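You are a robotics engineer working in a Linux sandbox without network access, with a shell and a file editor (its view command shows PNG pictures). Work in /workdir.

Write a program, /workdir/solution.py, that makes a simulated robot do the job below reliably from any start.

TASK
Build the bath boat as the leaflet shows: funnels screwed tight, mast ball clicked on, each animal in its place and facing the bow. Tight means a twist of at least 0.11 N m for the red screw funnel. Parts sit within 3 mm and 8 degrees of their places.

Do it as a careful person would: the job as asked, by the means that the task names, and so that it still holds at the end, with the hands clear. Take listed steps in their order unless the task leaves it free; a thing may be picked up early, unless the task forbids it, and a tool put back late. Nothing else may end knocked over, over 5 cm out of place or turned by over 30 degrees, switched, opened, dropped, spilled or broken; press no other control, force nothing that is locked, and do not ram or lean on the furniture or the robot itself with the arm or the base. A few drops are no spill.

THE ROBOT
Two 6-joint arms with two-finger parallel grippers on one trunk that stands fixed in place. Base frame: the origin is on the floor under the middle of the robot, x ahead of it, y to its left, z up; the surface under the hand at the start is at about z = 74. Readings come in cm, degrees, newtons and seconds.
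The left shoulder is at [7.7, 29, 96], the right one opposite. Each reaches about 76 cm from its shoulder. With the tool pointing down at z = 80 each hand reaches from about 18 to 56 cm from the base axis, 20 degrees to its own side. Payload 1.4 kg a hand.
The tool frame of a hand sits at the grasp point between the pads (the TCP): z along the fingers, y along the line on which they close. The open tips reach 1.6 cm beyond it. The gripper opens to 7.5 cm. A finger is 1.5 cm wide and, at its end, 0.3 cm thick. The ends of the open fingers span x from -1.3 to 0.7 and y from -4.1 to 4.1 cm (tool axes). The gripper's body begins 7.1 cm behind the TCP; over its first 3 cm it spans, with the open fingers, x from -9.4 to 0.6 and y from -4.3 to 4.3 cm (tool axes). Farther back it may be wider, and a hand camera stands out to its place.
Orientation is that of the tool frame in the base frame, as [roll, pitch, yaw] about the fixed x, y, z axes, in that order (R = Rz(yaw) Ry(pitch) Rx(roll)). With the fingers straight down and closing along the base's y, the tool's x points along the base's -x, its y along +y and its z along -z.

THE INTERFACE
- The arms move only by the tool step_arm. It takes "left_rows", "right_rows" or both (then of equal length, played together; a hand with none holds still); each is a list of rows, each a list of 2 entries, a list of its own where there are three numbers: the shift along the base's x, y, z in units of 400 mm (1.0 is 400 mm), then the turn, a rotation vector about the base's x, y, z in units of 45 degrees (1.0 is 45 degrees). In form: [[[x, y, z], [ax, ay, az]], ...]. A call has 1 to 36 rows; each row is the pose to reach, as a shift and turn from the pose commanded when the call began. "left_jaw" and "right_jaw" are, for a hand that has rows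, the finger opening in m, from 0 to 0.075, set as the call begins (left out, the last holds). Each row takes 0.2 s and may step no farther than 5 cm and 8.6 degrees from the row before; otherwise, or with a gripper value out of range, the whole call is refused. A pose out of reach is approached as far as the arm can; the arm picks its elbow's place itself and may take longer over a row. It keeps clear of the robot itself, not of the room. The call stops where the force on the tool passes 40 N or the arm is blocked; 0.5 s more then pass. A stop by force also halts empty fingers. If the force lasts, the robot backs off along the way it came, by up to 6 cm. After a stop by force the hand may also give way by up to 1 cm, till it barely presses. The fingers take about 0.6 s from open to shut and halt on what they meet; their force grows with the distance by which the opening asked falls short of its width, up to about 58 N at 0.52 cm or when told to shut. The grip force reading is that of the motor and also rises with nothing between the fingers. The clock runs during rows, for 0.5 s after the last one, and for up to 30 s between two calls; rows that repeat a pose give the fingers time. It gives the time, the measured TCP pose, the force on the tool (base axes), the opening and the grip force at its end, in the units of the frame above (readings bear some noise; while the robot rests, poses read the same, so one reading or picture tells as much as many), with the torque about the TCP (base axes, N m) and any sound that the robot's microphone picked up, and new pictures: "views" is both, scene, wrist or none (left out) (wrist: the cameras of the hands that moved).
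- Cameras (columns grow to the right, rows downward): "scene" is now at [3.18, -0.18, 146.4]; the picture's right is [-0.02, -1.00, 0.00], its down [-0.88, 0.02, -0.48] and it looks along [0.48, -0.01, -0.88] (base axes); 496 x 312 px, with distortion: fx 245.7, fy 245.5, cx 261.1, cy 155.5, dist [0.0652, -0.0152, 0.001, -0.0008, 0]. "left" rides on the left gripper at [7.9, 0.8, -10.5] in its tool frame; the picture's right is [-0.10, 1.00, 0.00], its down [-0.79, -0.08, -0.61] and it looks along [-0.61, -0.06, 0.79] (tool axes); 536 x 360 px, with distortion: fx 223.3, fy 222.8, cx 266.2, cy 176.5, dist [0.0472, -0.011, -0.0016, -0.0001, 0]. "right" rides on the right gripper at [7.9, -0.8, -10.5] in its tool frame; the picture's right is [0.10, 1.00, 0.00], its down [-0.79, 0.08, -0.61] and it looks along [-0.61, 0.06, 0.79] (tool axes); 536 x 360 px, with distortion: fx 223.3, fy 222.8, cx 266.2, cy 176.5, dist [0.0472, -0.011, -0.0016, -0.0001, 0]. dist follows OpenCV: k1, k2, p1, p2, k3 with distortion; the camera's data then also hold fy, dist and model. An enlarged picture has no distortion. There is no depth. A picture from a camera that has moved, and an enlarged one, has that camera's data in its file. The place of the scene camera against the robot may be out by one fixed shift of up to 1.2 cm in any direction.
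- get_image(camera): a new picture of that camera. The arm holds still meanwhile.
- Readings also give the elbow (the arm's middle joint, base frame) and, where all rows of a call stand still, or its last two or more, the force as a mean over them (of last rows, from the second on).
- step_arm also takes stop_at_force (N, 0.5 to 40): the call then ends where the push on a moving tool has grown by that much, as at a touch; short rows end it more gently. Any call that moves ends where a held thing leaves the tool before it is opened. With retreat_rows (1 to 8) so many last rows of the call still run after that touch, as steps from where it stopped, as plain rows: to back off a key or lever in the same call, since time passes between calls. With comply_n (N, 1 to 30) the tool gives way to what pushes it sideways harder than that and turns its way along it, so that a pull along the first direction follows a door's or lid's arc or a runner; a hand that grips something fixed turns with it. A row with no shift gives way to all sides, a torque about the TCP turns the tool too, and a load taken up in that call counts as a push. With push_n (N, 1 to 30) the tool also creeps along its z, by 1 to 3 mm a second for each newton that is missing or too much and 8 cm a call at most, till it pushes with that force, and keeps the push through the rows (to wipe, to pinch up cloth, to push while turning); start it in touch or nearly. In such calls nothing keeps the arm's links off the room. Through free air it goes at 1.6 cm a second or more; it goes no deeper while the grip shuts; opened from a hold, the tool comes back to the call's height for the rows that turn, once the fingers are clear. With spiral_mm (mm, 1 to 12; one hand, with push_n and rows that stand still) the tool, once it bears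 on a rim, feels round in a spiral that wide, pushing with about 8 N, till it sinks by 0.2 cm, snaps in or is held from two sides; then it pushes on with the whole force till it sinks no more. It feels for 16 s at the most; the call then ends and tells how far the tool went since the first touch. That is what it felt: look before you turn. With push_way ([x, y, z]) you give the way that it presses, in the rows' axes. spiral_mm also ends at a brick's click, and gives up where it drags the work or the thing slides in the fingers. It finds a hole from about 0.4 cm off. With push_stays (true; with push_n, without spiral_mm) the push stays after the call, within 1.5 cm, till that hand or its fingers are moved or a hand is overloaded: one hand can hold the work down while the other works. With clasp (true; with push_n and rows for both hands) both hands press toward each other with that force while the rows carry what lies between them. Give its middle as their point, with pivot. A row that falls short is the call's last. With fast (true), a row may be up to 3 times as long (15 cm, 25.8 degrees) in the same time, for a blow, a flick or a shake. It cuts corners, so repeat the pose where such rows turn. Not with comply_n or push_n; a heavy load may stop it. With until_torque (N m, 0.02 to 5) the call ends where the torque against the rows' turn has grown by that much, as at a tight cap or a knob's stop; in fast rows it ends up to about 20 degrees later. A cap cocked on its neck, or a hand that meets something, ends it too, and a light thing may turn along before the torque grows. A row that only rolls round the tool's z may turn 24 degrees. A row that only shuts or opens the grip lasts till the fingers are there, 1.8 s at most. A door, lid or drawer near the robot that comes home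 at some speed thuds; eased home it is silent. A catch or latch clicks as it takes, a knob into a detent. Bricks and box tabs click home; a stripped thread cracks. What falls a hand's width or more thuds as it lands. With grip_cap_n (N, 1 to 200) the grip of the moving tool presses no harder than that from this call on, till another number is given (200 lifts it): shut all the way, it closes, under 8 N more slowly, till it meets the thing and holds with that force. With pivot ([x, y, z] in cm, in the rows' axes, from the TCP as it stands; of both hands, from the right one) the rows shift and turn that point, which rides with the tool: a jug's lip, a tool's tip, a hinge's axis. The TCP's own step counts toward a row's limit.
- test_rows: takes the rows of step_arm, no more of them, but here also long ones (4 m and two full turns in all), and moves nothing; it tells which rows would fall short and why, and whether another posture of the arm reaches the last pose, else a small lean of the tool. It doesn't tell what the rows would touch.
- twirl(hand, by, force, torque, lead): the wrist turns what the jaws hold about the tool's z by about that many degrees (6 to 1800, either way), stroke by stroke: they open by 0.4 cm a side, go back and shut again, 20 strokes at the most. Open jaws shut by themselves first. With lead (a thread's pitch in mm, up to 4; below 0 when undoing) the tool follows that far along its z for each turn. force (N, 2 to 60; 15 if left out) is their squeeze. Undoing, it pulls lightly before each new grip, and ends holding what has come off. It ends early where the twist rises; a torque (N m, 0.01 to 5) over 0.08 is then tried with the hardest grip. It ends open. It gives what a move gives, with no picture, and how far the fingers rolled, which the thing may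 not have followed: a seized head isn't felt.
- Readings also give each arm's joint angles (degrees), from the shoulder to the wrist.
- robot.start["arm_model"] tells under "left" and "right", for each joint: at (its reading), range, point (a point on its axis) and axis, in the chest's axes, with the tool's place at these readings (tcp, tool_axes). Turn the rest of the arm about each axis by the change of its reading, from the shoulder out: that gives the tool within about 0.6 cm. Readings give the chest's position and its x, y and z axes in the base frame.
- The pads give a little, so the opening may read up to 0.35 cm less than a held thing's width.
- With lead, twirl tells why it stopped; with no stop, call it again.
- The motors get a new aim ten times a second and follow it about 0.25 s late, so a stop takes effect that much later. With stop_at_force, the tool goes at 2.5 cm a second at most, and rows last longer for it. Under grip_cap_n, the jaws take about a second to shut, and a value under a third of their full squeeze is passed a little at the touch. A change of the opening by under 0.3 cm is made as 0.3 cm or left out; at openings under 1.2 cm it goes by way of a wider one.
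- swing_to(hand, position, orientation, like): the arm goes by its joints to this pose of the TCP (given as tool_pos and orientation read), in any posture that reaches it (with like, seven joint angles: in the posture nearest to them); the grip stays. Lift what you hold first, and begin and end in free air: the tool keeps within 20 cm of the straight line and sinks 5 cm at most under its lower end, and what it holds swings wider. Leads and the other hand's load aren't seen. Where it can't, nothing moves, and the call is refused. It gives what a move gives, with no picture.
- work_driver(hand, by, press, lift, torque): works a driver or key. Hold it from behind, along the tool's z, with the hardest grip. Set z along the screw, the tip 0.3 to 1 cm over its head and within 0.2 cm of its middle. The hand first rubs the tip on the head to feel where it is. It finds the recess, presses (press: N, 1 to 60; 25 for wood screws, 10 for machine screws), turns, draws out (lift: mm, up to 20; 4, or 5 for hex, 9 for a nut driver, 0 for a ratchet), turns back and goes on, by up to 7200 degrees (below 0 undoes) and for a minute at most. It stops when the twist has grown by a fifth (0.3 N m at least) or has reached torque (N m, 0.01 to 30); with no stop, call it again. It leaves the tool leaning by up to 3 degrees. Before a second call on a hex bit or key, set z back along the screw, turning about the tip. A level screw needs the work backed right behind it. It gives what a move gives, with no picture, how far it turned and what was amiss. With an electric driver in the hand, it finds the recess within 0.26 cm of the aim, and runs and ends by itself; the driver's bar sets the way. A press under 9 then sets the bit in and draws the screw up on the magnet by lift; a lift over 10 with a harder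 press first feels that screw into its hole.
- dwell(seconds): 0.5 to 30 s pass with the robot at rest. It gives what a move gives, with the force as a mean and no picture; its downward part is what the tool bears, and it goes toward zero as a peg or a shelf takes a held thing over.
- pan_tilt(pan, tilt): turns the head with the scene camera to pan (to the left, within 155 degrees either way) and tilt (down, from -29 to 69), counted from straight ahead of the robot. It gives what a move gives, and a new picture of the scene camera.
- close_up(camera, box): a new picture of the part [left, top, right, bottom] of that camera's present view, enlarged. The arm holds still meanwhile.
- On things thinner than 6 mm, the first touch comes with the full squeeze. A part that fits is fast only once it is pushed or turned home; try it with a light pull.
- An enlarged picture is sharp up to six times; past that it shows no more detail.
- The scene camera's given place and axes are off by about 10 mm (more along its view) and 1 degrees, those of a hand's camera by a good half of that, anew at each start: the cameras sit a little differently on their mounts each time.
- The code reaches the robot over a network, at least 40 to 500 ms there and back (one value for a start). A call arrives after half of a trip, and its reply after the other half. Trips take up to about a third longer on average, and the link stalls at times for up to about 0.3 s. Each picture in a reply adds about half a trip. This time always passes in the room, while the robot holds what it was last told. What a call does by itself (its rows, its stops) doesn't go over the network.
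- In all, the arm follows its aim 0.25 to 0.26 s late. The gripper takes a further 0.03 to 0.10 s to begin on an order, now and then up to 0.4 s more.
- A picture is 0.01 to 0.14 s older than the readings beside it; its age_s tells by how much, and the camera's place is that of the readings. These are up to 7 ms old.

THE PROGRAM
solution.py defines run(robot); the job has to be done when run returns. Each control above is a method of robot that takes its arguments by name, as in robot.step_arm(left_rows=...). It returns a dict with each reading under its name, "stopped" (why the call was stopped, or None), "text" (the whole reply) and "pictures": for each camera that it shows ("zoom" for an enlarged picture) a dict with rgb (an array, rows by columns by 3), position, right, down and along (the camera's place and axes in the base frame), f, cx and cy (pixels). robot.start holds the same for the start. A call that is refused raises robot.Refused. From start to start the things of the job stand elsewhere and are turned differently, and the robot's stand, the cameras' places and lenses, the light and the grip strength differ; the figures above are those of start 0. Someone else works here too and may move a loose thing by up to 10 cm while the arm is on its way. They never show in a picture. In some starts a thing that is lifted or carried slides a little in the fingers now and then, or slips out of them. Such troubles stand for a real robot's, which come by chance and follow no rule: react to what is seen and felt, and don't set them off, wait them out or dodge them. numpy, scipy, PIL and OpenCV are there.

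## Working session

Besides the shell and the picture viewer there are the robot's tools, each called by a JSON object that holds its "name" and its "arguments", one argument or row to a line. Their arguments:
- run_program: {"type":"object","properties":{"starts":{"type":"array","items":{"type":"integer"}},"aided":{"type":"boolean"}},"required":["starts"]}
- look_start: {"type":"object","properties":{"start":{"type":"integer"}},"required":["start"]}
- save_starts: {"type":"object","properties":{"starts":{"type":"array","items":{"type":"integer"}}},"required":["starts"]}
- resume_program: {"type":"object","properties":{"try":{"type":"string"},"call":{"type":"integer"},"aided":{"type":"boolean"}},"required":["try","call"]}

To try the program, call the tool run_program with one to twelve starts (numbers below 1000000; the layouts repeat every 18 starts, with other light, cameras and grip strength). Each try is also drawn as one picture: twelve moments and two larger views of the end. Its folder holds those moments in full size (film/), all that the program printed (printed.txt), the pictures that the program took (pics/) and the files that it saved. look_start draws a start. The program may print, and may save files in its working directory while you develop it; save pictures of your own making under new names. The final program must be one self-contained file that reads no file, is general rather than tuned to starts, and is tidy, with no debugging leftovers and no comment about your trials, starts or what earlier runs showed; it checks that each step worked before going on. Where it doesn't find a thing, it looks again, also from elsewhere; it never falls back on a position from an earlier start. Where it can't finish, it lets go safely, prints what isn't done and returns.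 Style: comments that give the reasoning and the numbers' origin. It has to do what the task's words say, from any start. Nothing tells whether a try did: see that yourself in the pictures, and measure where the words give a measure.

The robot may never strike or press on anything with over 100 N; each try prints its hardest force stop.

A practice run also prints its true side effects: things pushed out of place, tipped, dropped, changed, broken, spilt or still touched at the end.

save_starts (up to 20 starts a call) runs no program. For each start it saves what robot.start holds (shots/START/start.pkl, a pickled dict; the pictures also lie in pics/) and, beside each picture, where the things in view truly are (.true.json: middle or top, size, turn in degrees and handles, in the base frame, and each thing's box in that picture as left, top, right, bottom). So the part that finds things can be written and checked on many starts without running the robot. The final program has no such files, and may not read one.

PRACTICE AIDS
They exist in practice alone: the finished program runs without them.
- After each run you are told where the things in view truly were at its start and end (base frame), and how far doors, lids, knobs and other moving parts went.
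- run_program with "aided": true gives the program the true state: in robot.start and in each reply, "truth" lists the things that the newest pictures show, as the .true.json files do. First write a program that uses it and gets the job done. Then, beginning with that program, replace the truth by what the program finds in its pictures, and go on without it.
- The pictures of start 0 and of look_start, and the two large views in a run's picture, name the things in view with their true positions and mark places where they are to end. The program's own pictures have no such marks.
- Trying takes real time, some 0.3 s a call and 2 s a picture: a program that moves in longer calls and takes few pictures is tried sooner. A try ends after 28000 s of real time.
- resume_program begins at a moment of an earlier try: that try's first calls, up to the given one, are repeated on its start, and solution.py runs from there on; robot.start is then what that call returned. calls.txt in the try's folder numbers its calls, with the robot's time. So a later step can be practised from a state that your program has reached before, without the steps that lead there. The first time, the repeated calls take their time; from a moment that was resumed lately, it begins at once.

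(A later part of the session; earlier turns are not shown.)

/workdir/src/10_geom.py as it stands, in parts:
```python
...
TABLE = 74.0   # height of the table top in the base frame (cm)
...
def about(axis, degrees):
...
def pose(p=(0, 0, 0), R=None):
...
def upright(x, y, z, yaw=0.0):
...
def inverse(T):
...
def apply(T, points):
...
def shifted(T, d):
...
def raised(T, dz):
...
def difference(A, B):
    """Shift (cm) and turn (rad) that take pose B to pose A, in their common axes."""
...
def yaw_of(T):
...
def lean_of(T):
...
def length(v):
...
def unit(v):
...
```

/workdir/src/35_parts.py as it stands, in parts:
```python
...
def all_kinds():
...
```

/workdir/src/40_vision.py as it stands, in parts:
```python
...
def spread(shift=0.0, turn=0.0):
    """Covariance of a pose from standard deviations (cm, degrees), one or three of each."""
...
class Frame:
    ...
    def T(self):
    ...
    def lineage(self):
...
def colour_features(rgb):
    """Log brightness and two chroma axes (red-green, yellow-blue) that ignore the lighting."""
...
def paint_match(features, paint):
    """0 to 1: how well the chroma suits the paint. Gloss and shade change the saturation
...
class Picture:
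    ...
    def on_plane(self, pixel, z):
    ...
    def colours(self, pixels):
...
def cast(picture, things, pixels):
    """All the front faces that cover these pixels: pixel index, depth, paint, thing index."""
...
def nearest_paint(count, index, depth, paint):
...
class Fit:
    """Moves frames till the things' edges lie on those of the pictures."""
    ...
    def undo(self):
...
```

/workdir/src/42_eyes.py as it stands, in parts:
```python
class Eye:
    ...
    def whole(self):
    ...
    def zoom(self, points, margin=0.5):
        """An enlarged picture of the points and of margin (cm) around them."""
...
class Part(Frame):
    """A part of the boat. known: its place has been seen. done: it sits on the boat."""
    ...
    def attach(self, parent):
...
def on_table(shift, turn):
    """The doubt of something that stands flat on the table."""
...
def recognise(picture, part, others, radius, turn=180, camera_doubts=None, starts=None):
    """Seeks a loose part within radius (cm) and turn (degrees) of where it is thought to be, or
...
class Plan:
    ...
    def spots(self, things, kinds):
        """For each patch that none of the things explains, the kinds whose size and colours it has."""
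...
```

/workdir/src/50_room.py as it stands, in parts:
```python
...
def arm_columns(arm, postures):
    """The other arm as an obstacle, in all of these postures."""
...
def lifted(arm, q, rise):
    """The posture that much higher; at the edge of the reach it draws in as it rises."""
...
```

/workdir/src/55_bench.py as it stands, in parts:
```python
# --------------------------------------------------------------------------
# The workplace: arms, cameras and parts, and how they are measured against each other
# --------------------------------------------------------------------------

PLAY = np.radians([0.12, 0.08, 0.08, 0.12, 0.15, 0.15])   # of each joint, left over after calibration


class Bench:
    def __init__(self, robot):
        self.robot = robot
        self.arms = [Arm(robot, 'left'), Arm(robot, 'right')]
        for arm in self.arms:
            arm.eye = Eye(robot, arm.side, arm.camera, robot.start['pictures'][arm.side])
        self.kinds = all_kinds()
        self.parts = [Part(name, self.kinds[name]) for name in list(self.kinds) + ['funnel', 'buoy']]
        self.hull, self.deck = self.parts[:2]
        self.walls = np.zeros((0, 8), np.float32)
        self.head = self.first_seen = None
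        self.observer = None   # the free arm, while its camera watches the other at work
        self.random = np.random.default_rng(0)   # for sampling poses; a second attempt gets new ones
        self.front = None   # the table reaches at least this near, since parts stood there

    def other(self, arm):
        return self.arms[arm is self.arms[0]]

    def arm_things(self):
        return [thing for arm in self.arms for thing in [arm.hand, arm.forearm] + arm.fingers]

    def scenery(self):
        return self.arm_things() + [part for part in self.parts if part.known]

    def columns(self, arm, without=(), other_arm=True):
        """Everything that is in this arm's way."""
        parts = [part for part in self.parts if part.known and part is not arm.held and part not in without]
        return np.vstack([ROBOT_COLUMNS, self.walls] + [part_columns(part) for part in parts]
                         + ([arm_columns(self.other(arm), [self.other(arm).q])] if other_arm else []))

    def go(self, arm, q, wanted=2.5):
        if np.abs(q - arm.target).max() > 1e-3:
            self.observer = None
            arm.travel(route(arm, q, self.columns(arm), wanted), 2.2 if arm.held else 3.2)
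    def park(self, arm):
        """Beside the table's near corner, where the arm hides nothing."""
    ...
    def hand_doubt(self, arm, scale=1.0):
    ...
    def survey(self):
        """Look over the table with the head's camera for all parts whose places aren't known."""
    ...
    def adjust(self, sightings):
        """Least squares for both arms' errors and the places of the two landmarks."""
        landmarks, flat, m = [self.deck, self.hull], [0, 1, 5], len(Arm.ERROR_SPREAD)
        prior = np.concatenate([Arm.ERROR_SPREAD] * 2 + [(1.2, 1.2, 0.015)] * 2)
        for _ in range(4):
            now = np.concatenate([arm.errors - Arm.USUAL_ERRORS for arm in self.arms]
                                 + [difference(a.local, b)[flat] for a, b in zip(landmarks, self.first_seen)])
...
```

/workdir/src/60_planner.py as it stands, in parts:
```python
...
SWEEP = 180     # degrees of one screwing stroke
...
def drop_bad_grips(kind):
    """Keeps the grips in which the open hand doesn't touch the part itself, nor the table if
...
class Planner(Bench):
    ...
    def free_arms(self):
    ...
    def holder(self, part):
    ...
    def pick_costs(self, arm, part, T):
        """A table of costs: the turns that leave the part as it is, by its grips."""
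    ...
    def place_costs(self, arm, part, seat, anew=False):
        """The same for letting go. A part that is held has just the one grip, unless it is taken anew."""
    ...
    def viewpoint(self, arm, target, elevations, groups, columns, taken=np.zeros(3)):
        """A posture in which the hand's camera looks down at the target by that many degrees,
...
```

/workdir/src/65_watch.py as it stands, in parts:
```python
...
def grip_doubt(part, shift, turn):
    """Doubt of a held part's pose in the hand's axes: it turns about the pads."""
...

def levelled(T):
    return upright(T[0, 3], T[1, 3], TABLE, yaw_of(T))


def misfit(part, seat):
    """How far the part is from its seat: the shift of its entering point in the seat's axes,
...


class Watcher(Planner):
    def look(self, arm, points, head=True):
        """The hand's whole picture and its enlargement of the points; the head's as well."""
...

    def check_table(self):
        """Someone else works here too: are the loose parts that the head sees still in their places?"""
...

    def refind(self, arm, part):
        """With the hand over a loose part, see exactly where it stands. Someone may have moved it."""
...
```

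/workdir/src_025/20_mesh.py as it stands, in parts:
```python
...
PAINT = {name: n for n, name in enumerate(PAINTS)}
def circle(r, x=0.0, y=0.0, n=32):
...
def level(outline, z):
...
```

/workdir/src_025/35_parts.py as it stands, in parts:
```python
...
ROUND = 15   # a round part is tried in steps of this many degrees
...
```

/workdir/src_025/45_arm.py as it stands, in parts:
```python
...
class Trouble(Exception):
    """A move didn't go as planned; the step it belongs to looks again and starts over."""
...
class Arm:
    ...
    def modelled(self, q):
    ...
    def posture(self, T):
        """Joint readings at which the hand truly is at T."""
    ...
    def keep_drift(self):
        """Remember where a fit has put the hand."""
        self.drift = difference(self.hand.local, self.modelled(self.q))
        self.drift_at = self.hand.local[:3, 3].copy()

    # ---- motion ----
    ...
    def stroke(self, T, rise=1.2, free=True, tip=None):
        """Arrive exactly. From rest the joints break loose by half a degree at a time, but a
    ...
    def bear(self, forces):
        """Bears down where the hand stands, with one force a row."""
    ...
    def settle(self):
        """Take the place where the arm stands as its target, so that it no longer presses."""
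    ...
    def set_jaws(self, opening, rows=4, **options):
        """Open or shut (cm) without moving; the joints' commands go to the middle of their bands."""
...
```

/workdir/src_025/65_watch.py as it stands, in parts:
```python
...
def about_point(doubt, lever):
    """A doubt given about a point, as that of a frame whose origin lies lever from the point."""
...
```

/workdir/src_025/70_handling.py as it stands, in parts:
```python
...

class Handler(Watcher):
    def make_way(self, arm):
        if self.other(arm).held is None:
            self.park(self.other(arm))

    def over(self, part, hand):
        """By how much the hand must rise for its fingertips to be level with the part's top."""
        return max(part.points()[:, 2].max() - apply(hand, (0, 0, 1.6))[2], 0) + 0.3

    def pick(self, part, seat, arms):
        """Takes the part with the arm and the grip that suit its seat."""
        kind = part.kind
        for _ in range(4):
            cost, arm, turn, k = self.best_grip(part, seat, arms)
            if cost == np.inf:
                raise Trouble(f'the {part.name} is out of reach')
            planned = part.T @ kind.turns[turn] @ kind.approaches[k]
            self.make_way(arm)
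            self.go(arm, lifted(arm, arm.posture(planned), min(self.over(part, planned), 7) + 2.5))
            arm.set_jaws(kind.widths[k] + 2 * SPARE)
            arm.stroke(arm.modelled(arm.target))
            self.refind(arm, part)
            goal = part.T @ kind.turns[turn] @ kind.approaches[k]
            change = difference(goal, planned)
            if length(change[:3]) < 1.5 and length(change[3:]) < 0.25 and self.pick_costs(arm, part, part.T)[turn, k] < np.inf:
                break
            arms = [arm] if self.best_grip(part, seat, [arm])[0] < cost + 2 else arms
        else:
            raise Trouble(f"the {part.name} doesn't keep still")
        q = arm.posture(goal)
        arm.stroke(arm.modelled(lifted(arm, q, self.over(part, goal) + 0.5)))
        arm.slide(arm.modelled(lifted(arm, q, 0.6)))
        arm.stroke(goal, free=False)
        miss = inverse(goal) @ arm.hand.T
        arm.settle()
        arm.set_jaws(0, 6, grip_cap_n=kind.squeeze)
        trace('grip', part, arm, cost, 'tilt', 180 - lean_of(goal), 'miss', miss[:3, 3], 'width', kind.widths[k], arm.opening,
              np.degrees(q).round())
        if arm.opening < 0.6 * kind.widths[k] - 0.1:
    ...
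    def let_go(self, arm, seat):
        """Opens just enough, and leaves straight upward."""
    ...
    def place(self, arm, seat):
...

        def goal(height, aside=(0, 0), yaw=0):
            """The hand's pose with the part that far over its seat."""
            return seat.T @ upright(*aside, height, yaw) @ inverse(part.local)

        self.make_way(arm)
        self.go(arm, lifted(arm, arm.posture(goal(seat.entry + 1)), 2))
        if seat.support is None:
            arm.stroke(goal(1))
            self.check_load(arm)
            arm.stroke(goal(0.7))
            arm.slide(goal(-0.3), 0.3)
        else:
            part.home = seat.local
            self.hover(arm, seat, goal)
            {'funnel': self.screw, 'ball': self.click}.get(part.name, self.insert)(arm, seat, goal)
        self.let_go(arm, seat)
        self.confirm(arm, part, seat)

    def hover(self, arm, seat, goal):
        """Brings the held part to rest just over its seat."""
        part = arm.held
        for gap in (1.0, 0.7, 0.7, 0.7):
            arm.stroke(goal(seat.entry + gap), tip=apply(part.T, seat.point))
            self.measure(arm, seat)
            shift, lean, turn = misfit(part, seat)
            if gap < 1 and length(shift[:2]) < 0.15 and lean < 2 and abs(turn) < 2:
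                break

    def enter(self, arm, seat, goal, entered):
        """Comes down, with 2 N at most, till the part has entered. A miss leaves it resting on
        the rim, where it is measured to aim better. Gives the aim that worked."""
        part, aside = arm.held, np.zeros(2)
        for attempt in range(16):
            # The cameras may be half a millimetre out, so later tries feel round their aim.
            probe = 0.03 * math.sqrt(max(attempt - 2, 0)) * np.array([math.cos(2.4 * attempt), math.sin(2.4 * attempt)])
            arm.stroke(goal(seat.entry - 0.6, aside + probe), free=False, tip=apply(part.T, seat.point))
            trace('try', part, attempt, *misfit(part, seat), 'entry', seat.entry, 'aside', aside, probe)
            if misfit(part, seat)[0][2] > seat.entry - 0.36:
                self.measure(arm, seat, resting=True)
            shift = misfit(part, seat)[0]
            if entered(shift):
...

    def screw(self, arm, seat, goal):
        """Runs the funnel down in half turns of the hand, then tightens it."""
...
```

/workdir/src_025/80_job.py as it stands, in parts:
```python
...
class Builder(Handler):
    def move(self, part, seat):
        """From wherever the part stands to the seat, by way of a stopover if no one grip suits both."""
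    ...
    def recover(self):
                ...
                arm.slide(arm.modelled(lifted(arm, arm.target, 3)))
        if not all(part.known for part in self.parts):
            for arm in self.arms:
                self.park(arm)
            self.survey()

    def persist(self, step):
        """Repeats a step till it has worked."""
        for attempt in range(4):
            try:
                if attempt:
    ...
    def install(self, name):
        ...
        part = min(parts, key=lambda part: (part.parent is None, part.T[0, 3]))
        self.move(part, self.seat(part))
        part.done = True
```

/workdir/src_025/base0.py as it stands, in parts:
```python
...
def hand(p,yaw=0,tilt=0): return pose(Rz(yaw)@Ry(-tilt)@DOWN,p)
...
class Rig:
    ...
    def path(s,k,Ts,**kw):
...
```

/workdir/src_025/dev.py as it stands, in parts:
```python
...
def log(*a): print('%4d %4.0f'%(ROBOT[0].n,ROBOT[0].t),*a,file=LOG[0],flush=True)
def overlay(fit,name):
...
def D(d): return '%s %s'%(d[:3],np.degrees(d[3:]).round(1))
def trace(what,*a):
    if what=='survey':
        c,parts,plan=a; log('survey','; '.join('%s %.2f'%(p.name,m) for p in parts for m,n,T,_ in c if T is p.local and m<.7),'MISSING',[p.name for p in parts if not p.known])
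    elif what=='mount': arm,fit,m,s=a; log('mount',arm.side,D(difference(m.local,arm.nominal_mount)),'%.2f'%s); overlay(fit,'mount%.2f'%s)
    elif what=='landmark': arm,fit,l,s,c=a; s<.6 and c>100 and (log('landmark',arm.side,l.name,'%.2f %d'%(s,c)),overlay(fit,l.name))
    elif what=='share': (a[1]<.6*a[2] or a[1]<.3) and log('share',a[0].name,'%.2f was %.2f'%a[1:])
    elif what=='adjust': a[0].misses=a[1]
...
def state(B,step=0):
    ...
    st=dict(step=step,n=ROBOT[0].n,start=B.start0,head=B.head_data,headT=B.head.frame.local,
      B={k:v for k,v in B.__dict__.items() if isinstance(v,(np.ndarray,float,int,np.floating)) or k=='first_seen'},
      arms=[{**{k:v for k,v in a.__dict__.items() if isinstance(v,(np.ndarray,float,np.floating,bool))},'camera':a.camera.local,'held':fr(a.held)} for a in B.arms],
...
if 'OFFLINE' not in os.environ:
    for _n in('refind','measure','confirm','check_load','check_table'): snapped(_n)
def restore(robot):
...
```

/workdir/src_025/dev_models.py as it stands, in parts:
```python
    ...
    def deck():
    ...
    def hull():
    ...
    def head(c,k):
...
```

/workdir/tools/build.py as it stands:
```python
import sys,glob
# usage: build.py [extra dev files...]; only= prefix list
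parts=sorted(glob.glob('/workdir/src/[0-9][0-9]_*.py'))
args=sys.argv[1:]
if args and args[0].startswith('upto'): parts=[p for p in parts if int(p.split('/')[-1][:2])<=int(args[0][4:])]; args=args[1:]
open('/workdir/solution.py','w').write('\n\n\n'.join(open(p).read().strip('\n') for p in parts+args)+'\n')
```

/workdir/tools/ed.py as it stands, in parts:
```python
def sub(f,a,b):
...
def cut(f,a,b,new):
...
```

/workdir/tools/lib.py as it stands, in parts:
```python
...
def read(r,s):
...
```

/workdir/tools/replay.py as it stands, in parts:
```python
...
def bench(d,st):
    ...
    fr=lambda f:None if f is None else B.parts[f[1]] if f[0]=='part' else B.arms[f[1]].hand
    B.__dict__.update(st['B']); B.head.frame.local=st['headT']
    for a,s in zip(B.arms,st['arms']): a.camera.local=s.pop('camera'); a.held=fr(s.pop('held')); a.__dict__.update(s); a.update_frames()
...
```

```bash
cd /workdir; python - <<'P'
import sys,re; sys.path.insert(0,'tools')
from ed import *
cut('65_watch.py',"def levelled(","def misfit(",'''def levelled(T):
    return upright(T[0, 3], T[1, 3], TABLE, yaw_of(T))


''')
sub('65_watch.py',"class Watcher(Planner):",'''def seated(part, seat):
    """Within the task's 3 mm and 8 degrees, less what the cameras may be out."""
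    shift, lean, turn = misfit(part, seat)
    return length(shift) < 0.25 and lean < 6 and abs(turn) < 6


class Watcher(Planner):''')
cut('65_watch.py',"    def look(self","    def check_table",'''    def make_way(self, arm):
        if self.other(arm).held is None:
            self.park(self.other(arm))

    def boat_points(self, target):
        """Points of the boat near the target, and the target itself."""
        points = np.vstack([target] + [part.points() for part in self.parts if part.done])
        return points[np.linalg.norm(points - target, axis=1) < 6]

    def post_observer(self, arm, part, target, postures):
        """One camera is unsure of distances and of a part's lean. So the free hand looks on
        from the side, clear of all the postures that the working arm is going to take."""
        other = self.other(arm)
        if other.held is None:
            columns = np.vstack([self.columns(other), arm_columns(arm, postures)])
            cost, q = self.viewpoint(other, target, (15, 45), [part.points(), self.boat_points(target)], columns,
                                     unit(target - arm.camera.T[:3, 3]))
            trace('observer', other, cost, q if q is None else np.degrees(q).round())
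            if q is not None:
                self.go(other, q)
                other.stroke(other.modelled(q))
                self.observer = other

    def lookers(self, arm):
        return [arm] + [self.observer] * (self.observer is not None)

    def look(self, arm, points):
        """The whole picture and an enlargement of the points, from this hand and from its observer."""
        return [picture for looker in self.lookers(arm) for picture in (looker.eye.whole(), looker.eye.zoom(points, 1))]

    def fit(self, doubts, pictures, things, reaches):
        fit = Fit(doubts, [(pictures, things, self.scenery())], reaches, 160)
        for arm in self.arms:
            arm.keep_drift()
        return fit

''')
cut('65_watch.py',"    def refind(self",None,'''    def check_boat(self):
        """The same for the boat, before a hand carries something over it."""
        top = self.deck if self.deck.done else self.hull
        fit = self.fit({self.hull: on_table(0.3, 1)}, [self.head.zoom(top.points(), 2)], [top], (0.6, 0.3))
        support, count = fit.support(top)
        trace('boat', support, count, fit)
        fit.undo()
        if support < 0.45 and count > 60:
            self.boat_moved = True
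            raise Trouble('the boat has been moved')

    def refind(self, arm, part):
        """With the hand over a loose part, see exactly where it is. Someone may have moved it."""
        others, expected = self.scenery(), part.local
        if part.parent is None:
            picture = arm.eye.zoom(part.points(), 2)
            doubts = {arm.hand: self.hand_doubt(arm, 1.5) + spread((0, 0, 0.15))}
            merit = recognise(picture, part, others, 1.8, 12 if part.kind.radius > 10 else 180, doubts)
            if merit < 0.6 and part.kind.rests:   # it may lie otherwise than it seemed from afar
                ground = pose((*apply(expected, part.kind.middle)[:2], apply(expected, part.kind.points)[:, 2].min()))
                merit = recognise(picture, part, others, 2.5, 180, doubts,
                                  [part.local, ground] + [ground @ rest for rest in part.kind.rests])
            arm.keep_drift()
        else:
            merit = self.locate(arm, part, spread(0.2, 3))
        trace('refind', part, merit, difference(part.local, expected), lean_of(part.T))
        if merit < 0.35:
            part.local, part.known = expected, False
            raise Trouble(f"the {part.name} isn't where it was")

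    def see_load(self, arm, pictures, slack):
        """Follow the held part in the fingers. If it no longer fits, it may have slid, swung or
        turned. slack scales the doubt of the observer's pose."""
        part, start = arm.held, arm.held.local
        observer = {looker.hand: self.hand_doubt(looker, slack) for looker in self.lookers(arm)[1:]}

        def attempt(guess, doubt, reaches):
            part.local = guess
            fit = Fit({part: doubt, **observer}, [(pictures, [part], self.scenery())], reaches, 160)
            result = fit.support(part)[0], part.local, doubt
            trace('attempt', part, result[0], difference(part.local, start), fit)
            fit.undo()
            return result

        best = attempt(start, arm.load_doubt + grip_doubt(part, 0.03, 0.7), (0.3, 0.12, 0.05))
        if best[0] < max(0.9 * arm.load_support, 0.65):
            wide = grip_doubt(part, (0.4, 0.15, 0.4), (4, 12, 8))
            guesses = [(0, 0, 0), (0.5, 0, 0), (0.2, 14, 0), (0.2, -14, 0), (0.2, 30, 0), (0.2, -30, 0)]
            guesses += [(0, 0, 22), (0, 0, -22)] * (part.kind.symmetry != ROUND)
            for number, (slide, swing, spin) in enumerate(guesses):
                if number > 3 and best[0] > 0.65:
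                    break
                guess = pose((0, 0, 1 + slide), about('y', swing)) @ pose((0, 0, -1)) @ start @ upright(0, 0, 0, spin)
                result = attempt(guess, wide, (0.7, 0.3, 0.12, 0.05))
                if result[0] > best[0] + (0.15 if number and not observer else 0.04):   # one view is easily fooled
                    best = result
        arm.load_support, part.local, doubt = best
        trace('load', part, arm.load_support, difference(part.local, start))
        if arm.load_support < 0.3:
            part.local, part.known = start, False
            raise Trouble(f"the {part.name} isn't in the fingers")
        return doubt

    def check_load(self, arm):
        self.see_load(arm, self.look(arm, arm.held.points()), 1.5)

    def see_boat(self, arm, pictures, support):
        """Fits the hands and the boat to each other: it may have been nudged, and each part on it
        has a little play. Gives the parts that were used, and what doubt is left of all."""
        things = list(dict.fromkeys(support.lineage() + [self.deck] * self.deck.done))
        doubts = {looker.hand: self.hand_doubt(looker, 2) for looker in self.lookers(arm)}
        for part in things:
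            if part is self.hull:
                part.local, doubts[part] = levelled(part.local), on_table(0.4, 2)
            else:
                part.local, doubts[part] = part.home, spread((0.04, 0.04, 0.02), (0.5, 0.5, 1.5))
        fit = self.fit(doubts, pictures, things, (0.8, 0.3))
        if max(fit.support(thing)[0] for thing in things) < 0.35:
            self.boat_moved = True
            raise Trouble("the boat isn't where it was")
        return things, {frame: doubt / 4 for frame, doubt in doubts.items()}

    def measure(self, arm, seat):
        """The held part against its seat."""
        part = arm.held
        near = np.linalg.norm(part.kind.points - seat.point, axis=1) < 6
        pictures = self.look(arm, np.vstack([part.points()[near], apply(raised(seat.T, seat.entry), [seat.point])]))
        things, doubts = self.see_boat(arm, pictures, seat.support)
        doubt = self.see_load(arm, pictures, 0.5)
        fit = self.fit({part: doubt, **doubts}, pictures, [part] + things, (0.15, 0.06))
        arm.load_doubt = fit.doubt(part)
        trace('measure', part, *misfit(part, seat), ['%.2f' % fit.support(thing)[0] for thing in [part] + things],
              'drift', *[looker.drift[:3] for looker in self.lookers(arm)], fit)
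        return misfit(part, seat)

    def locate(self, arm, part, doubt, guesses=None):
        """A part on the boat, and the boat itself. Gives the share of its edges that were found."""
        pictures = self.look(arm, part.points())
        things, doubts = self.see_boat(arm, pictures, part.parent)
        best = (-1, None)
        for part.local in guesses or [part.local]:
            fit = self.fit({**doubts, part: doubt}, pictures, things + [part], (0.5, 0.2, 0.08))
            best = max(best, (fit.support(part)[0], part.local), key=lambda entry: entry[0])
            trace('locate', part, part.local, fit.support(part)[0], 'hull', fit.support(self.hull)[0], self.hull.T, fit)
            if best[0] > 0.7:
                break
        support, part.local = best
        return support

    def confirm(self, arm, part, seat):
        """After letting go: is the part where it should be?"""
        if seat.support is None:
            part.local = shifted(seat.T, (part.T - seat.T)[:3, 3] * (1, 1, 0))
            doubts = {part: on_table(0.5, 5), **{looker.hand: self.hand_doubt(looker) for looker in self.lookers(arm)}}
            support = self.fit(doubts, self.look(arm, part.points()), [part], (0.5, 0.2, 0.08)).support(part)[0]
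        elif part.name == 'wheel':   # it may have spun on its axle, which doesn't matter
            spins = [part.home @ pose(seat.point, about('y', angle)) @ pose(-seat.point) for angle in (0, 15, 30, -15)]
            support = self.locate(arm, part, about_point(spread(0.2, (3, 8, 3)), -seat.point), spins)
            part.local = pose(apply(part.local, seat.point) - seat.point, about('z', yaw_of(part.local)))
        else:
            support = self.locate(arm, part, spread(0.2, 3), [part.local, part.home, raised(part.home, seat.entry)])
        trace('confirm', part, *misfit(part, seat), support)
        if support < 0.4:
            part.attach(None)
            part.known = False
            raise Trouble(f"the {part.name} isn't where it was put")
        if seat.support is not None and not seated(part, seat):
            raise Trouble(f"the {part.name} isn't seated")
''')
sub('55_bench.py',"        self.observer = None   # the free","        self.boat_moved = False\n        self.observer = None   # the free")
sub('45_arm.py',"""        self.drift = difference(self.hand.local, self.modelled(self.q))
        self.drift_at = self.hand.local[:3, 3].copy()""","""        drift = difference(self.hand.local, self.modelled(self.q))
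        if length(drift - self.drift) > 1e-6:
            self.drift, self.drift_at = drift, self.hand.local[:3, 3].copy()""")

# ---- handling
cut('70_handling.py',"    def make_way","    def over(","")
sub('70_handling.py',"class Handler(Watcher):","class Handler(Seeker):")
sub('70_handling.py',"""        for _ in range(4):
            cost, arm, turn, k""","""        for attempt in range(4):
            cost, arm, turn, k""")
sub('70_handling.py',"""            if length(change[:3]) < 1.5 and length(change[3:]) < 0.25 and self.pick_costs(arm, part, part.T)[turn, k] < np.inf:
""","""            if (length(change[:3]) < 1.5 and length(change[3:]) < 0.25 * (1 + attempt)
                    and self.pick_costs(arm, part, part.T)[turn, k] < np.inf):
""")
cut('70_handling.py',"        def goal(height","    def screw(",'''        def goal(height, aside=(0, 0), yaw=0):
            """The hand's pose with the part that far over its seat."""
            if seat.support is None:
                return raised(seat.T, height) @ inverse(part.local)
            return seat.T @ upright(*aside, height, yaw) @ inverse(part.local)

        self.make_way(arm)
        if seat.support is not None:
            self.check_boat()
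        self.go(arm, lifted(arm, arm.posture(goal(seat.entry + 1)), 2))
        arm.stroke(goal(seat.entry + 1), tip=apply(part.T, seat.point))
        if seat.support is not None or part.kind.rests:
            ends = [arm.posture(goal(0, yaw=-angle)) for angle in range(0, SWEEP * (part.name == 'funnel') + 1, 30)]
            self.post_observer(arm, part, apply(raised(seat.T, seat.entry), seat.point),
                               ends[:1] + [lifted(arm, q, max(9, seat.entry + 3)) for q in ends])
        if seat.support is None:
            self.check_load(arm)
            arm.stroke(goal(0.7))
            arm.slide(goal(-0.3), 0.3)
        else:
            part.home = seat.local
            self.hover(arm, seat, goal)
            {'funnel': self.screw, 'ball': self.click}.get(part.name, self.insert)(arm, seat, goal)
        self.let_go(arm, seat)
        self.confirm(arm, part, seat)

    def hover(self, arm, seat, goal):
        """Brings the held part to rest just over its seat."""
        for attempt in range(4):
            shift, lean, turn = self.measure(arm, seat)
            if attempt and length(shift[:2]) < 0.15 and lean < 2 and abs(turn) < 2:
                break
            if self.place_costs(arm, arm.held, seat).ravel()[0] == np.inf and (lean > 6 or abs(turn) > 6):
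                raise Trouble(f'the {arm.held.name} has shifted too far in the fingers')
            arm.stroke(goal(seat.entry + 0.7), tip=apply(arm.held.T, seat.point))

    def enter(self, arm, seat, goal, entered):
        """Comes down, with 2 N at most, till the part has entered. A miss leaves it resting on
        the rim, where it is measured to aim better. Gives the aim that worked."""
        part, aside = arm.held, np.zeros(2)
        for attempt in range(12):
            # The cameras may be half a millimetre out, so later tries feel round their aim.
            probe = 0.03 * math.sqrt(max(attempt - 2, 0)) * np.array([math.cos(2.4 * attempt), math.sin(2.4 * attempt)])
            arm.stroke(goal(seat.entry - 0.6, aside + probe), free=False, tip=apply(part.T, seat.point))
            trace('try', part, attempt, *misfit(part, seat), 'entry', seat.entry, 'aside', aside, probe)
            shift = self.measure(arm, seat)[0]
            if length(shift[:2]) < 0.25 and entered(shift):
                return aside + probe
            aside -= np.clip(0.3 * (shift[:2] - probe), -0.1, 0.1)
        raise Trouble(f"the {part.name} doesn't find its place")

    def insert(self, arm, seat, goal):
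        aside = self.enter(arm, seat, goal, lambda shift: shift[2] < seat.entry - 0.28)
        arm.slide(goal(seat.fall or -0.4, aside), 0.4)
        for attempt in range(4):   # one that binds on the way is drawn back a little and set straight
            trace('down', arm.held, *misfit(arm.held, seat))
            if misfit(arm.held, seat)[0][2] < seat.fall + 0.2 or self.measure(arm, seat)[0][2] < seat.fall + 0.2:
                return
            arm.stroke(goal(seat.fall - 0.4 - 0.2 * attempt), free=False)
        raise Trouble(f"the {arm.held.name} doesn't go down")

    def click(self, arm, seat, goal):
        """Presses the ball on, harder and harder till it is heard to take."""
        self.enter(arm, seat, goal, lambda shift: shift[2] < seat.entry - 0.4 and length(shift[:2]) < 0.15)
        arm.settle()
        arm.set_jaws(0, 3, grip_cap_n=200)
        for force in range(4, 33, 4):
            reply = arm.bear([force - 2, force, force])
            trace('press', force, arm.force, *misfit(arm.held, seat), np.degrees(arm.q - arm.target).round(1))
            heard = 'snap' in reply['text'] or 'click' in reply['text']
            if heard:
                break
        arm.bear(np.linspace(force, 0, 5))
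        if self.measure(arm, seat)[0][2] > 0.12 and not heard:
            raise Trouble("the ball doesn't click on")

''')
sub('70_handling.py',"""        self.let_go(arm, seat)
        self.confirm(arm, part, seat)
""","""        self.let_go(arm, seat)
        self.confirm(arm, part, seat)
        if self.observer is not None:
            self.park(self.observer)
""")
open('src/67_search.py','w').write('''# --------------------------------------------------------------------------
# Finding what is lost: moved by someone, hidden, dropped or fallen over
# --------------------------------------------------------------------------

def stray_places(picture, part, scenery):
    """Places on the boat where the picture shows the part's colours and nothing known has them."""
    grid = np.stack(np.meshgrid(*[np.arange(0, size, 3.0) for size in picture.size]), -1)
    pixels, features = grid.reshape(-1, 2), colour_features(picture.colours(grid))
    index, depth, paint, _ = cast(picture, scenery, pixels)
    expected = nearest_paint(len(pixels), index, depth, paint).reshape(grid.shape[:2])
    match = np.max([paint_match(features, colour) for colour in part.kind.paints], 0)
    mask = (match > 0.4) & (match > paint_match(features, expected) + 0.2) & (expected != PAINT['any'])
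    count, labels, sizes, middles = cv2.connectedComponentsWithStats(
        cv2.morphologyEx(mask.astype(np.uint8), cv2.MORPH_OPEN, np.ones((3, 3))))
    places = []
    for label in sorted(range(1, count), key=lambda label: -sizes[label, -1])[:3]:
        # The patch's middle lies about a centimetre over the surface that is behind it.
        pixel = middles[label] * 3
        depth = cast(picture, scenery, pixel[None])[1]
        ground = apply(picture.frame.T, np.append((pixel - picture.centre) / picture.f, 1) * depth.min())[2] \\
            if len(depth) else TABLE
        if sizes[label, -1] > 14:
            places.append(np.append(picture.on_plane(pixel, ground + 1)[:2], ground))
    return places


class Seeker(Watcher):
    def find_boat(self):
        """By the deck if that is on, since it hides the hull; the rest goes along."""
        top = self.deck if self.deck.done else self.hull
        probe = Part(top.name, top.kind)
        probe.local = top.T
        others = [thing for thing in self.scenery() if self.hull not in thing.lineage()]
        merit = recognise(self.head.zoom(top.points(), 13), probe, others, 12, 45)
        trace('find boat', merit, difference(probe.T, top.T))
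        if merit < 0.3:
            raise Trouble("the boat isn't to be seen")
        self.hull.local, self.boat_moved = levelled(probe.T @ inverse(top.T) @ self.hull.T), False

    def look_from_above(self, place, arms):
        """Brings one of the hands' cameras over a place. Gives its arm, or None."""
        ring = level(circle(2.5, *place[:2], 12), place[2] + 0.5)
        cost, q, arm = min(((*self.viewpoint(arm, place, (40, 70), [ring], self.columns(arm, other_arm=False)), arm)
                            for arm in arms), key=lambda option: option[0])
        if q is None:
            return None
        self.make_way(arm)
        self.go(arm, q)
        arm.stroke(arm.modelled(q))
        return arm

    def inspect(self, part, place):
        """A close look for the part round a place on the table or on the boat, however it lies."""
        arm, last, kind = self.look_from_above(place, self.free_arms()), part.local, part.kind
        if arm is None:
            return False
        on_boat = place[2] > TABLE + 0.2
        starts = [pose(place) @ rest for rest in [np.eye(4)] + kind.rests]
        if part.home is not None:   # it may have dropped into its seat, or on to that seat's rim
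            seat = self.seat(part)
            starts += [raised(seat.T, height) for height in (0, seat.entry)] * (length((seat.T[:3, 3] - place)[:2]) < 4)
        merit = recognise(arm.eye.zoom([place], kind.radius + 4), part, self.scenery(), 3, 180,
                          {arm.hand: self.hand_doubt(arm, 1.5)}, starts)
        trace('inspect', part, place, merit, part.T)
        if 0.2 < merit and (on_boat or merit < 0.6):   # it may lean on something, which takes two views
            self.post_observer(arm, part, apply(part.T, kind.middle), [arm.q])
            pictures = self.look(arm, part.points())
            things, doubts = self.see_boat(arm, pictures, self.hull) if on_boat else (
                [], {looker.hand: self.hand_doubt(looker) for looker in self.lookers(arm)})
            free = about_point(spread(0.6, 15), -part.T[:3, :3] @ kind.middle)
            fit = self.fit({part: free, **doubts}, pictures, [part] + things, (1, 0.6, 0.3, 0.12, 0.06))
            merit = fit.support(part)[0]
            trace('inspect2', part, merit, part.T, fit)
        part.known = merit > 0.5
        if not part.known:
            part.local = last
        return part.known

    def outlooks(self):
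        """The head's camera first, then the hands' over various parts of the table."""
        for arm in self.free_arms():
            self.park(arm)
        if self.boat_moved:
            self.find_boat()
        yield self.head
        for x, y in ((45, 8), (35, 35), (62, 22)):
            for arm in self.free_arms():
                if self.look_from_above(np.array([x, y * arm.sign, TABLE]), [arm]):
                    yield arm.eye

    def search(self):
        """Looks till the places of all parts are known, or there is nowhere else to look from."""
        for eye in self.outlooks():
            plan = survey(eye, self.parts, self.arm_things())
            lost = [part for part in self.parts if not part.known and self.holder(part) is None]
            boat = eye.zoom(self.hull.points(), 5) if lost and self.hull.done else None
            places = {part: [np.append(spot[:2], TABLE) for spot, kinds in plan.spots(self.scenery(), [part.kind]) if kinds]
                      + (stray_places(boat, part, self.scenery()) if boat else []) for part in lost}
            for part in lost:
                trace('lost', part, part.T, places[part])
                for place in sorted(places[part], key=lambda place: length((place - part.T[:3, 3])[:2]))[:3]:
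                    if self.inspect(part, place):
                        break
            if all(part.known for part in lost):
                return
''')
# ---- job
sub('80_job.py',"""        for _ in range(4):
            arm = self.holder(part)""","""        for _ in range(5):
            arm = self.holder(part)""")
sub('80_job.py',"""        if not all(part.known for part in self.parts):
            for arm in self.arms:
                self.park(arm)
            self.survey()
""","""        if self.boat_moved or not all(part.known for part in self.parts):
            for arm in self.arms:
                self.park(arm)
            self.search()
""")
sub('80_job.py',"for attempt in range(4):","for attempt in range(6):")
sub('80_job.py',"""        self.move(part, self.seat(part))
""","""        seat = self.seat(part)
        if self.holder(part) is None and seated(part, seat) and name != 'funnel':   # it has dropped into place
            part.attach(seat.support)
        else:
            self.move(part, seat)
""")
sub('dev.py',"    elif what=='share':","    elif what=='attempt': overlay(a[3],'attempt%.2f'%a[1]) if a[1]<.65 else 0; a[1]<.65 and log(what,a[0].name,'%.2f'%a[1],D(a[2]))\n    elif what=='boat': a[0]<.65 and (log('boat %.2f %d'%a[:2]),overlay(a[2],'boat'))\n    elif what=='stroke': pass\n    elif what=='share':")
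sub('dev.py',"      B={k:v for k,v in B.__dict__.items() if isinstance(v,(np.ndarray,float,int,np.floating)) or k=='first_seen'},","      observer=B.observer and B.arms.index(B.observer),B={k:v for k,v in B.__dict__.items() if isinstance(v,(np.ndarray,float,int,np.floating)) or k=='first_seen'},")
sub('dev.py',"for _n in('refind','measure','confirm','check_load','check_table')","for _n in('refind','measure','confirm','check_load','check_table','check_boat','locate')")
sub('dev.py',"        c,parts,plan=a; log('survey',","        c,parts,plan=a; log('survey',[(n,T[:2,3].round(1)) for m,n,T,_ in c if len(c)<6 and m>.3],")
s=open('tools/replay.py').read().replace("B.head.frame.local=st['headT']","B.head.frame.local=st['headT']; B.observer=None if st.get('observer') is None else B.arms[st['observer']]"); open('tools/replay.py','w').write(s)
P
tools/go.sh '{}'; python - <<'P'
import sys; sys.path.insert(0,'tools')
from lib import *
t=time.time(); K=all_kinds(); print(time.time()-t)
for n,k in K.items():
    drop_bad_grips(k); print(n,len(k.grips),len(k.turns),[ (round(lean_of(T)),round(math.degrees(math.atan2(T[2,1],T[2,0])))) for T in k.rests])
P
```

```text
1.474306583404541
hull 385 1 []
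deck 32 1 []
wheel 51 2 []
ballast 72 2 [(180, 50), (90, 90), (90, 180), (90, 5)]
cabin 50 2 []
roof 61 2 []
funnel 36 24 [(90, 180), (180, 180)]
mast 32 24 [(96, 180)]
buoy 21 24 []
pennant 473 1 [(96, 80), (96, -80), (96, 165), (96, -165), (180, 50)]
ball 22 24 []
fox body 265 4 [(90, 105), (90, 165), (180, 115)]
fox head 881 1 [(84, -120), (84, 120), (48, -130), (48, 130), (84, 60), (84, -60), (84, -15), (84, 15), (129, 0), (138, 175), (111, -125), (111, 125)]
lion body 265 4 [(90, 105), (90, 165), (180, 115)]
lion head 1458 1 [(99, -5), (84, -30), (84, 30), (84, -120), (84, 125), (48, 5), (48, -55), (48, 55), (69, 90), (63, -90), (129, -170)]
giraffe body 268 4 [(90, 105), (90, 165), (99, 130), (180, 115)]
giraffe head 881 1 [(84, 115), (84, -115), (48, -120), (48, 120), (84, 50), (84, -50), (84, 15), (84, -15), (126, 0), (135, 175), (120, 130), (120, -130)]
```

```bash
cd /workdir && ls && wc -c src/*.py && cat tools/go.sh && ls runs | tail -20
```

```text
F.json
P.json
cams.pkl
dev.json
off
pics
runs
scenes.pkl
shots
sight.pkl
solution.py
src
src_025
start0
tools
  2604 src/10_geom.py
  5966 src/20_mesh.py
  8602 src/25_shapes.py
  4794 src/30_linkage.py
  8131 src/35_parts.py
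 19201 src/40_vision.py
 11912 src/42_eyes.py
 10930 src/45_arm.py
  6734 src/50_room.py
 10991 src/55_bench.py
 11624 src/60_planner.py
 11730 src/65_watch.py
  5947 src/67_search.py
 10416 src/70_handling.py
  3733 src/80_job.py
  2294 src/base0.py
  7464 src/dev.py
  8933 src/dev_models.py
  1067 src/kin0.py
  4157 src/x_cal.py
  1178 src/x_cam.py
   602 src/x_job.py
  2758 src/x_pos.py
    42 src/x_setup.py
  1307 src/x_str.py
   869 src/x_tiles.py
163986 total
#!/bin/bash
# go.sh 'json' : write dev.json and build the dev program
cd /workdir; echo "$1" > dev.json; python tools/build.py ${2:-src/x_job.py} src/dev.py; python -m pyflakes solution.py 2>/dev/null | grep -v "imported but unused\|redefinition" | head; python -c "import ast;ast.parse(open('solution.py').read())"
022_start9
023_start13
023_start2
023_start4
023_start7
023_start9
024_start18
024_start19
024_start21
024_start23
024_start24
024_start26
024_start28
024_start32
025_start19
025_start23
025_start24
025_start26
025_start28
025_start32
```

```bash
cd /workdir && cat src/80_job.py src/x_job.py
```

```text
ORDER = (['wheel', 'ballast', 'deck', 'cabin', 'roof', 'funnel', 'funnel', 'mast', 'buoy', 'buoy', 'pennant', 'ball']
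         + [f'{animal} {piece}' for piece in ('body', 'head') for animal in ('giraffe', 'lion', 'fox')])


class Builder(Handler):
    def move(self, part, seat):
        """From wherever the part stands to the seat, by way of a stopover if no one grip suits both."""
        for _ in range(5):
            arm = self.holder(part)
            if arm is None:
                cost, first = self.best_grip(part, seat, self.free_arms())[0], seat
                if cost > 8:
                    detour, stop = self.stopover(part, seat)
                    first = stop if detour + 5 < cost else seat
                arm = self.pick(part, first, self.free_arms())
            cost = self.place_costs(arm, part, seat).min()
            detour, stop = self.stopover(part, seat) if cost > 9 else (np.inf, None)
            if cost < detour + 5 or stop is None:
                return self.place(arm, seat)
            trace('stopover', part, stop.T, cost, detour)
            self.place(arm, stop)
        raise Trouble(f'no grip brings the {part.name} to its place')

    def recover(self):
        """Back off, see what the hands still hold, and look for whatever is lost."""
        for arm in self.arms:
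            part = arm.held
            if part is not None and (arm.opening < 0.6 * arm.load_width or not part.known):
                if arm.opening > 0.6 * arm.load_width:   # it holds something it can't make out: back where it was
                    self.go(arm, lifted(arm, arm.taken_at, 3))
                    arm.slide(arm.modelled(arm.taken_at))
                part.attach(None)
                part.known, arm.held, arm.bias = False, None, arm.free_bias
                arm.set_jaws(arm.load_width + 2 * SPARE)
            if arm.hand.T[2, 3] < TABLE + 22:
                arm.slide(arm.modelled(lifted(arm, arm.target, 3)))
        if self.boat_moved or not all(part.known for part in self.parts):
            for arm in self.arms:
                self.park(arm)
            self.search()

    def persist(self, step):
        """Repeats a step till it has worked."""
        for attempt in range(6):
            try:
                if attempt:
                    self.recover()
                return step()
            except Trouble as trouble:
                trace('TROUBLE', trouble)
                last = trouble
        raise last

    def bring_hull(self):
        right = self.holder(self.deck) or self.pick(self.deck, None, self.arms[1:])
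        site = self.building_site()
        edge = min(apply(T, self.hull.kind.points)[:, 1].min() for T in (self.hull.T, site.T))
        aside = lifted(right, right.target, TABLE + 17 - right.hand.T[2, 3])
        while apply(right.modelled(aside) @ self.deck.local, self.deck.kind.points)[:, 1].max() > edge - 6:
            aside[0] -= 0.03
        self.go(right, aside)
        self.move(self.hull, site)
        self.hull.done = True
        self.make_way(right)
        self.check_load(right)
        self.place(right, self.stopover(self.deck, self.seat(self.deck))[1])

    def install(self, name):
        self.check_table()
        parts = [part for part in self.parts if part.name == name and not part.done and part.known]
        if not parts:
            raise Trouble(f"the {name} isn't to be seen")
        part = min(parts, key=lambda part: (part.parent is None, part.T[0, 3]))
        seat = self.seat(part)
        if self.holder(part) is None and seated(part, seat) and name != 'funnel':   # it has dropped into place
            part.attach(seat.support)
        else:
            self.move(part, seat)
        part.done = True
def run(robot):
    B,step=restore(robot)
    steps=[lambda:B.set_up(),lambda:B.persist(B.bring_hull)]+[lambda n=n:B.persist(lambda:B.install(n)) for n in ORDER]
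    names=['setup','hull']+ORDER
    for k in range(step,DEV.get('until',99)):
        if k>=len(steps): break
        log('=====',k,names[k])
        if names[k] in DEV.get('skip',[]): continue
        try: steps[k]()
        except (Trouble,KeyError) as e:
            log('FAILED',names[k],e)
            if k in (0,1,4) or any(a.held for a in B.arms): raise
            B.parts=[p for p in B.parts if p.known]
        checkpoint(B,k+1)
```

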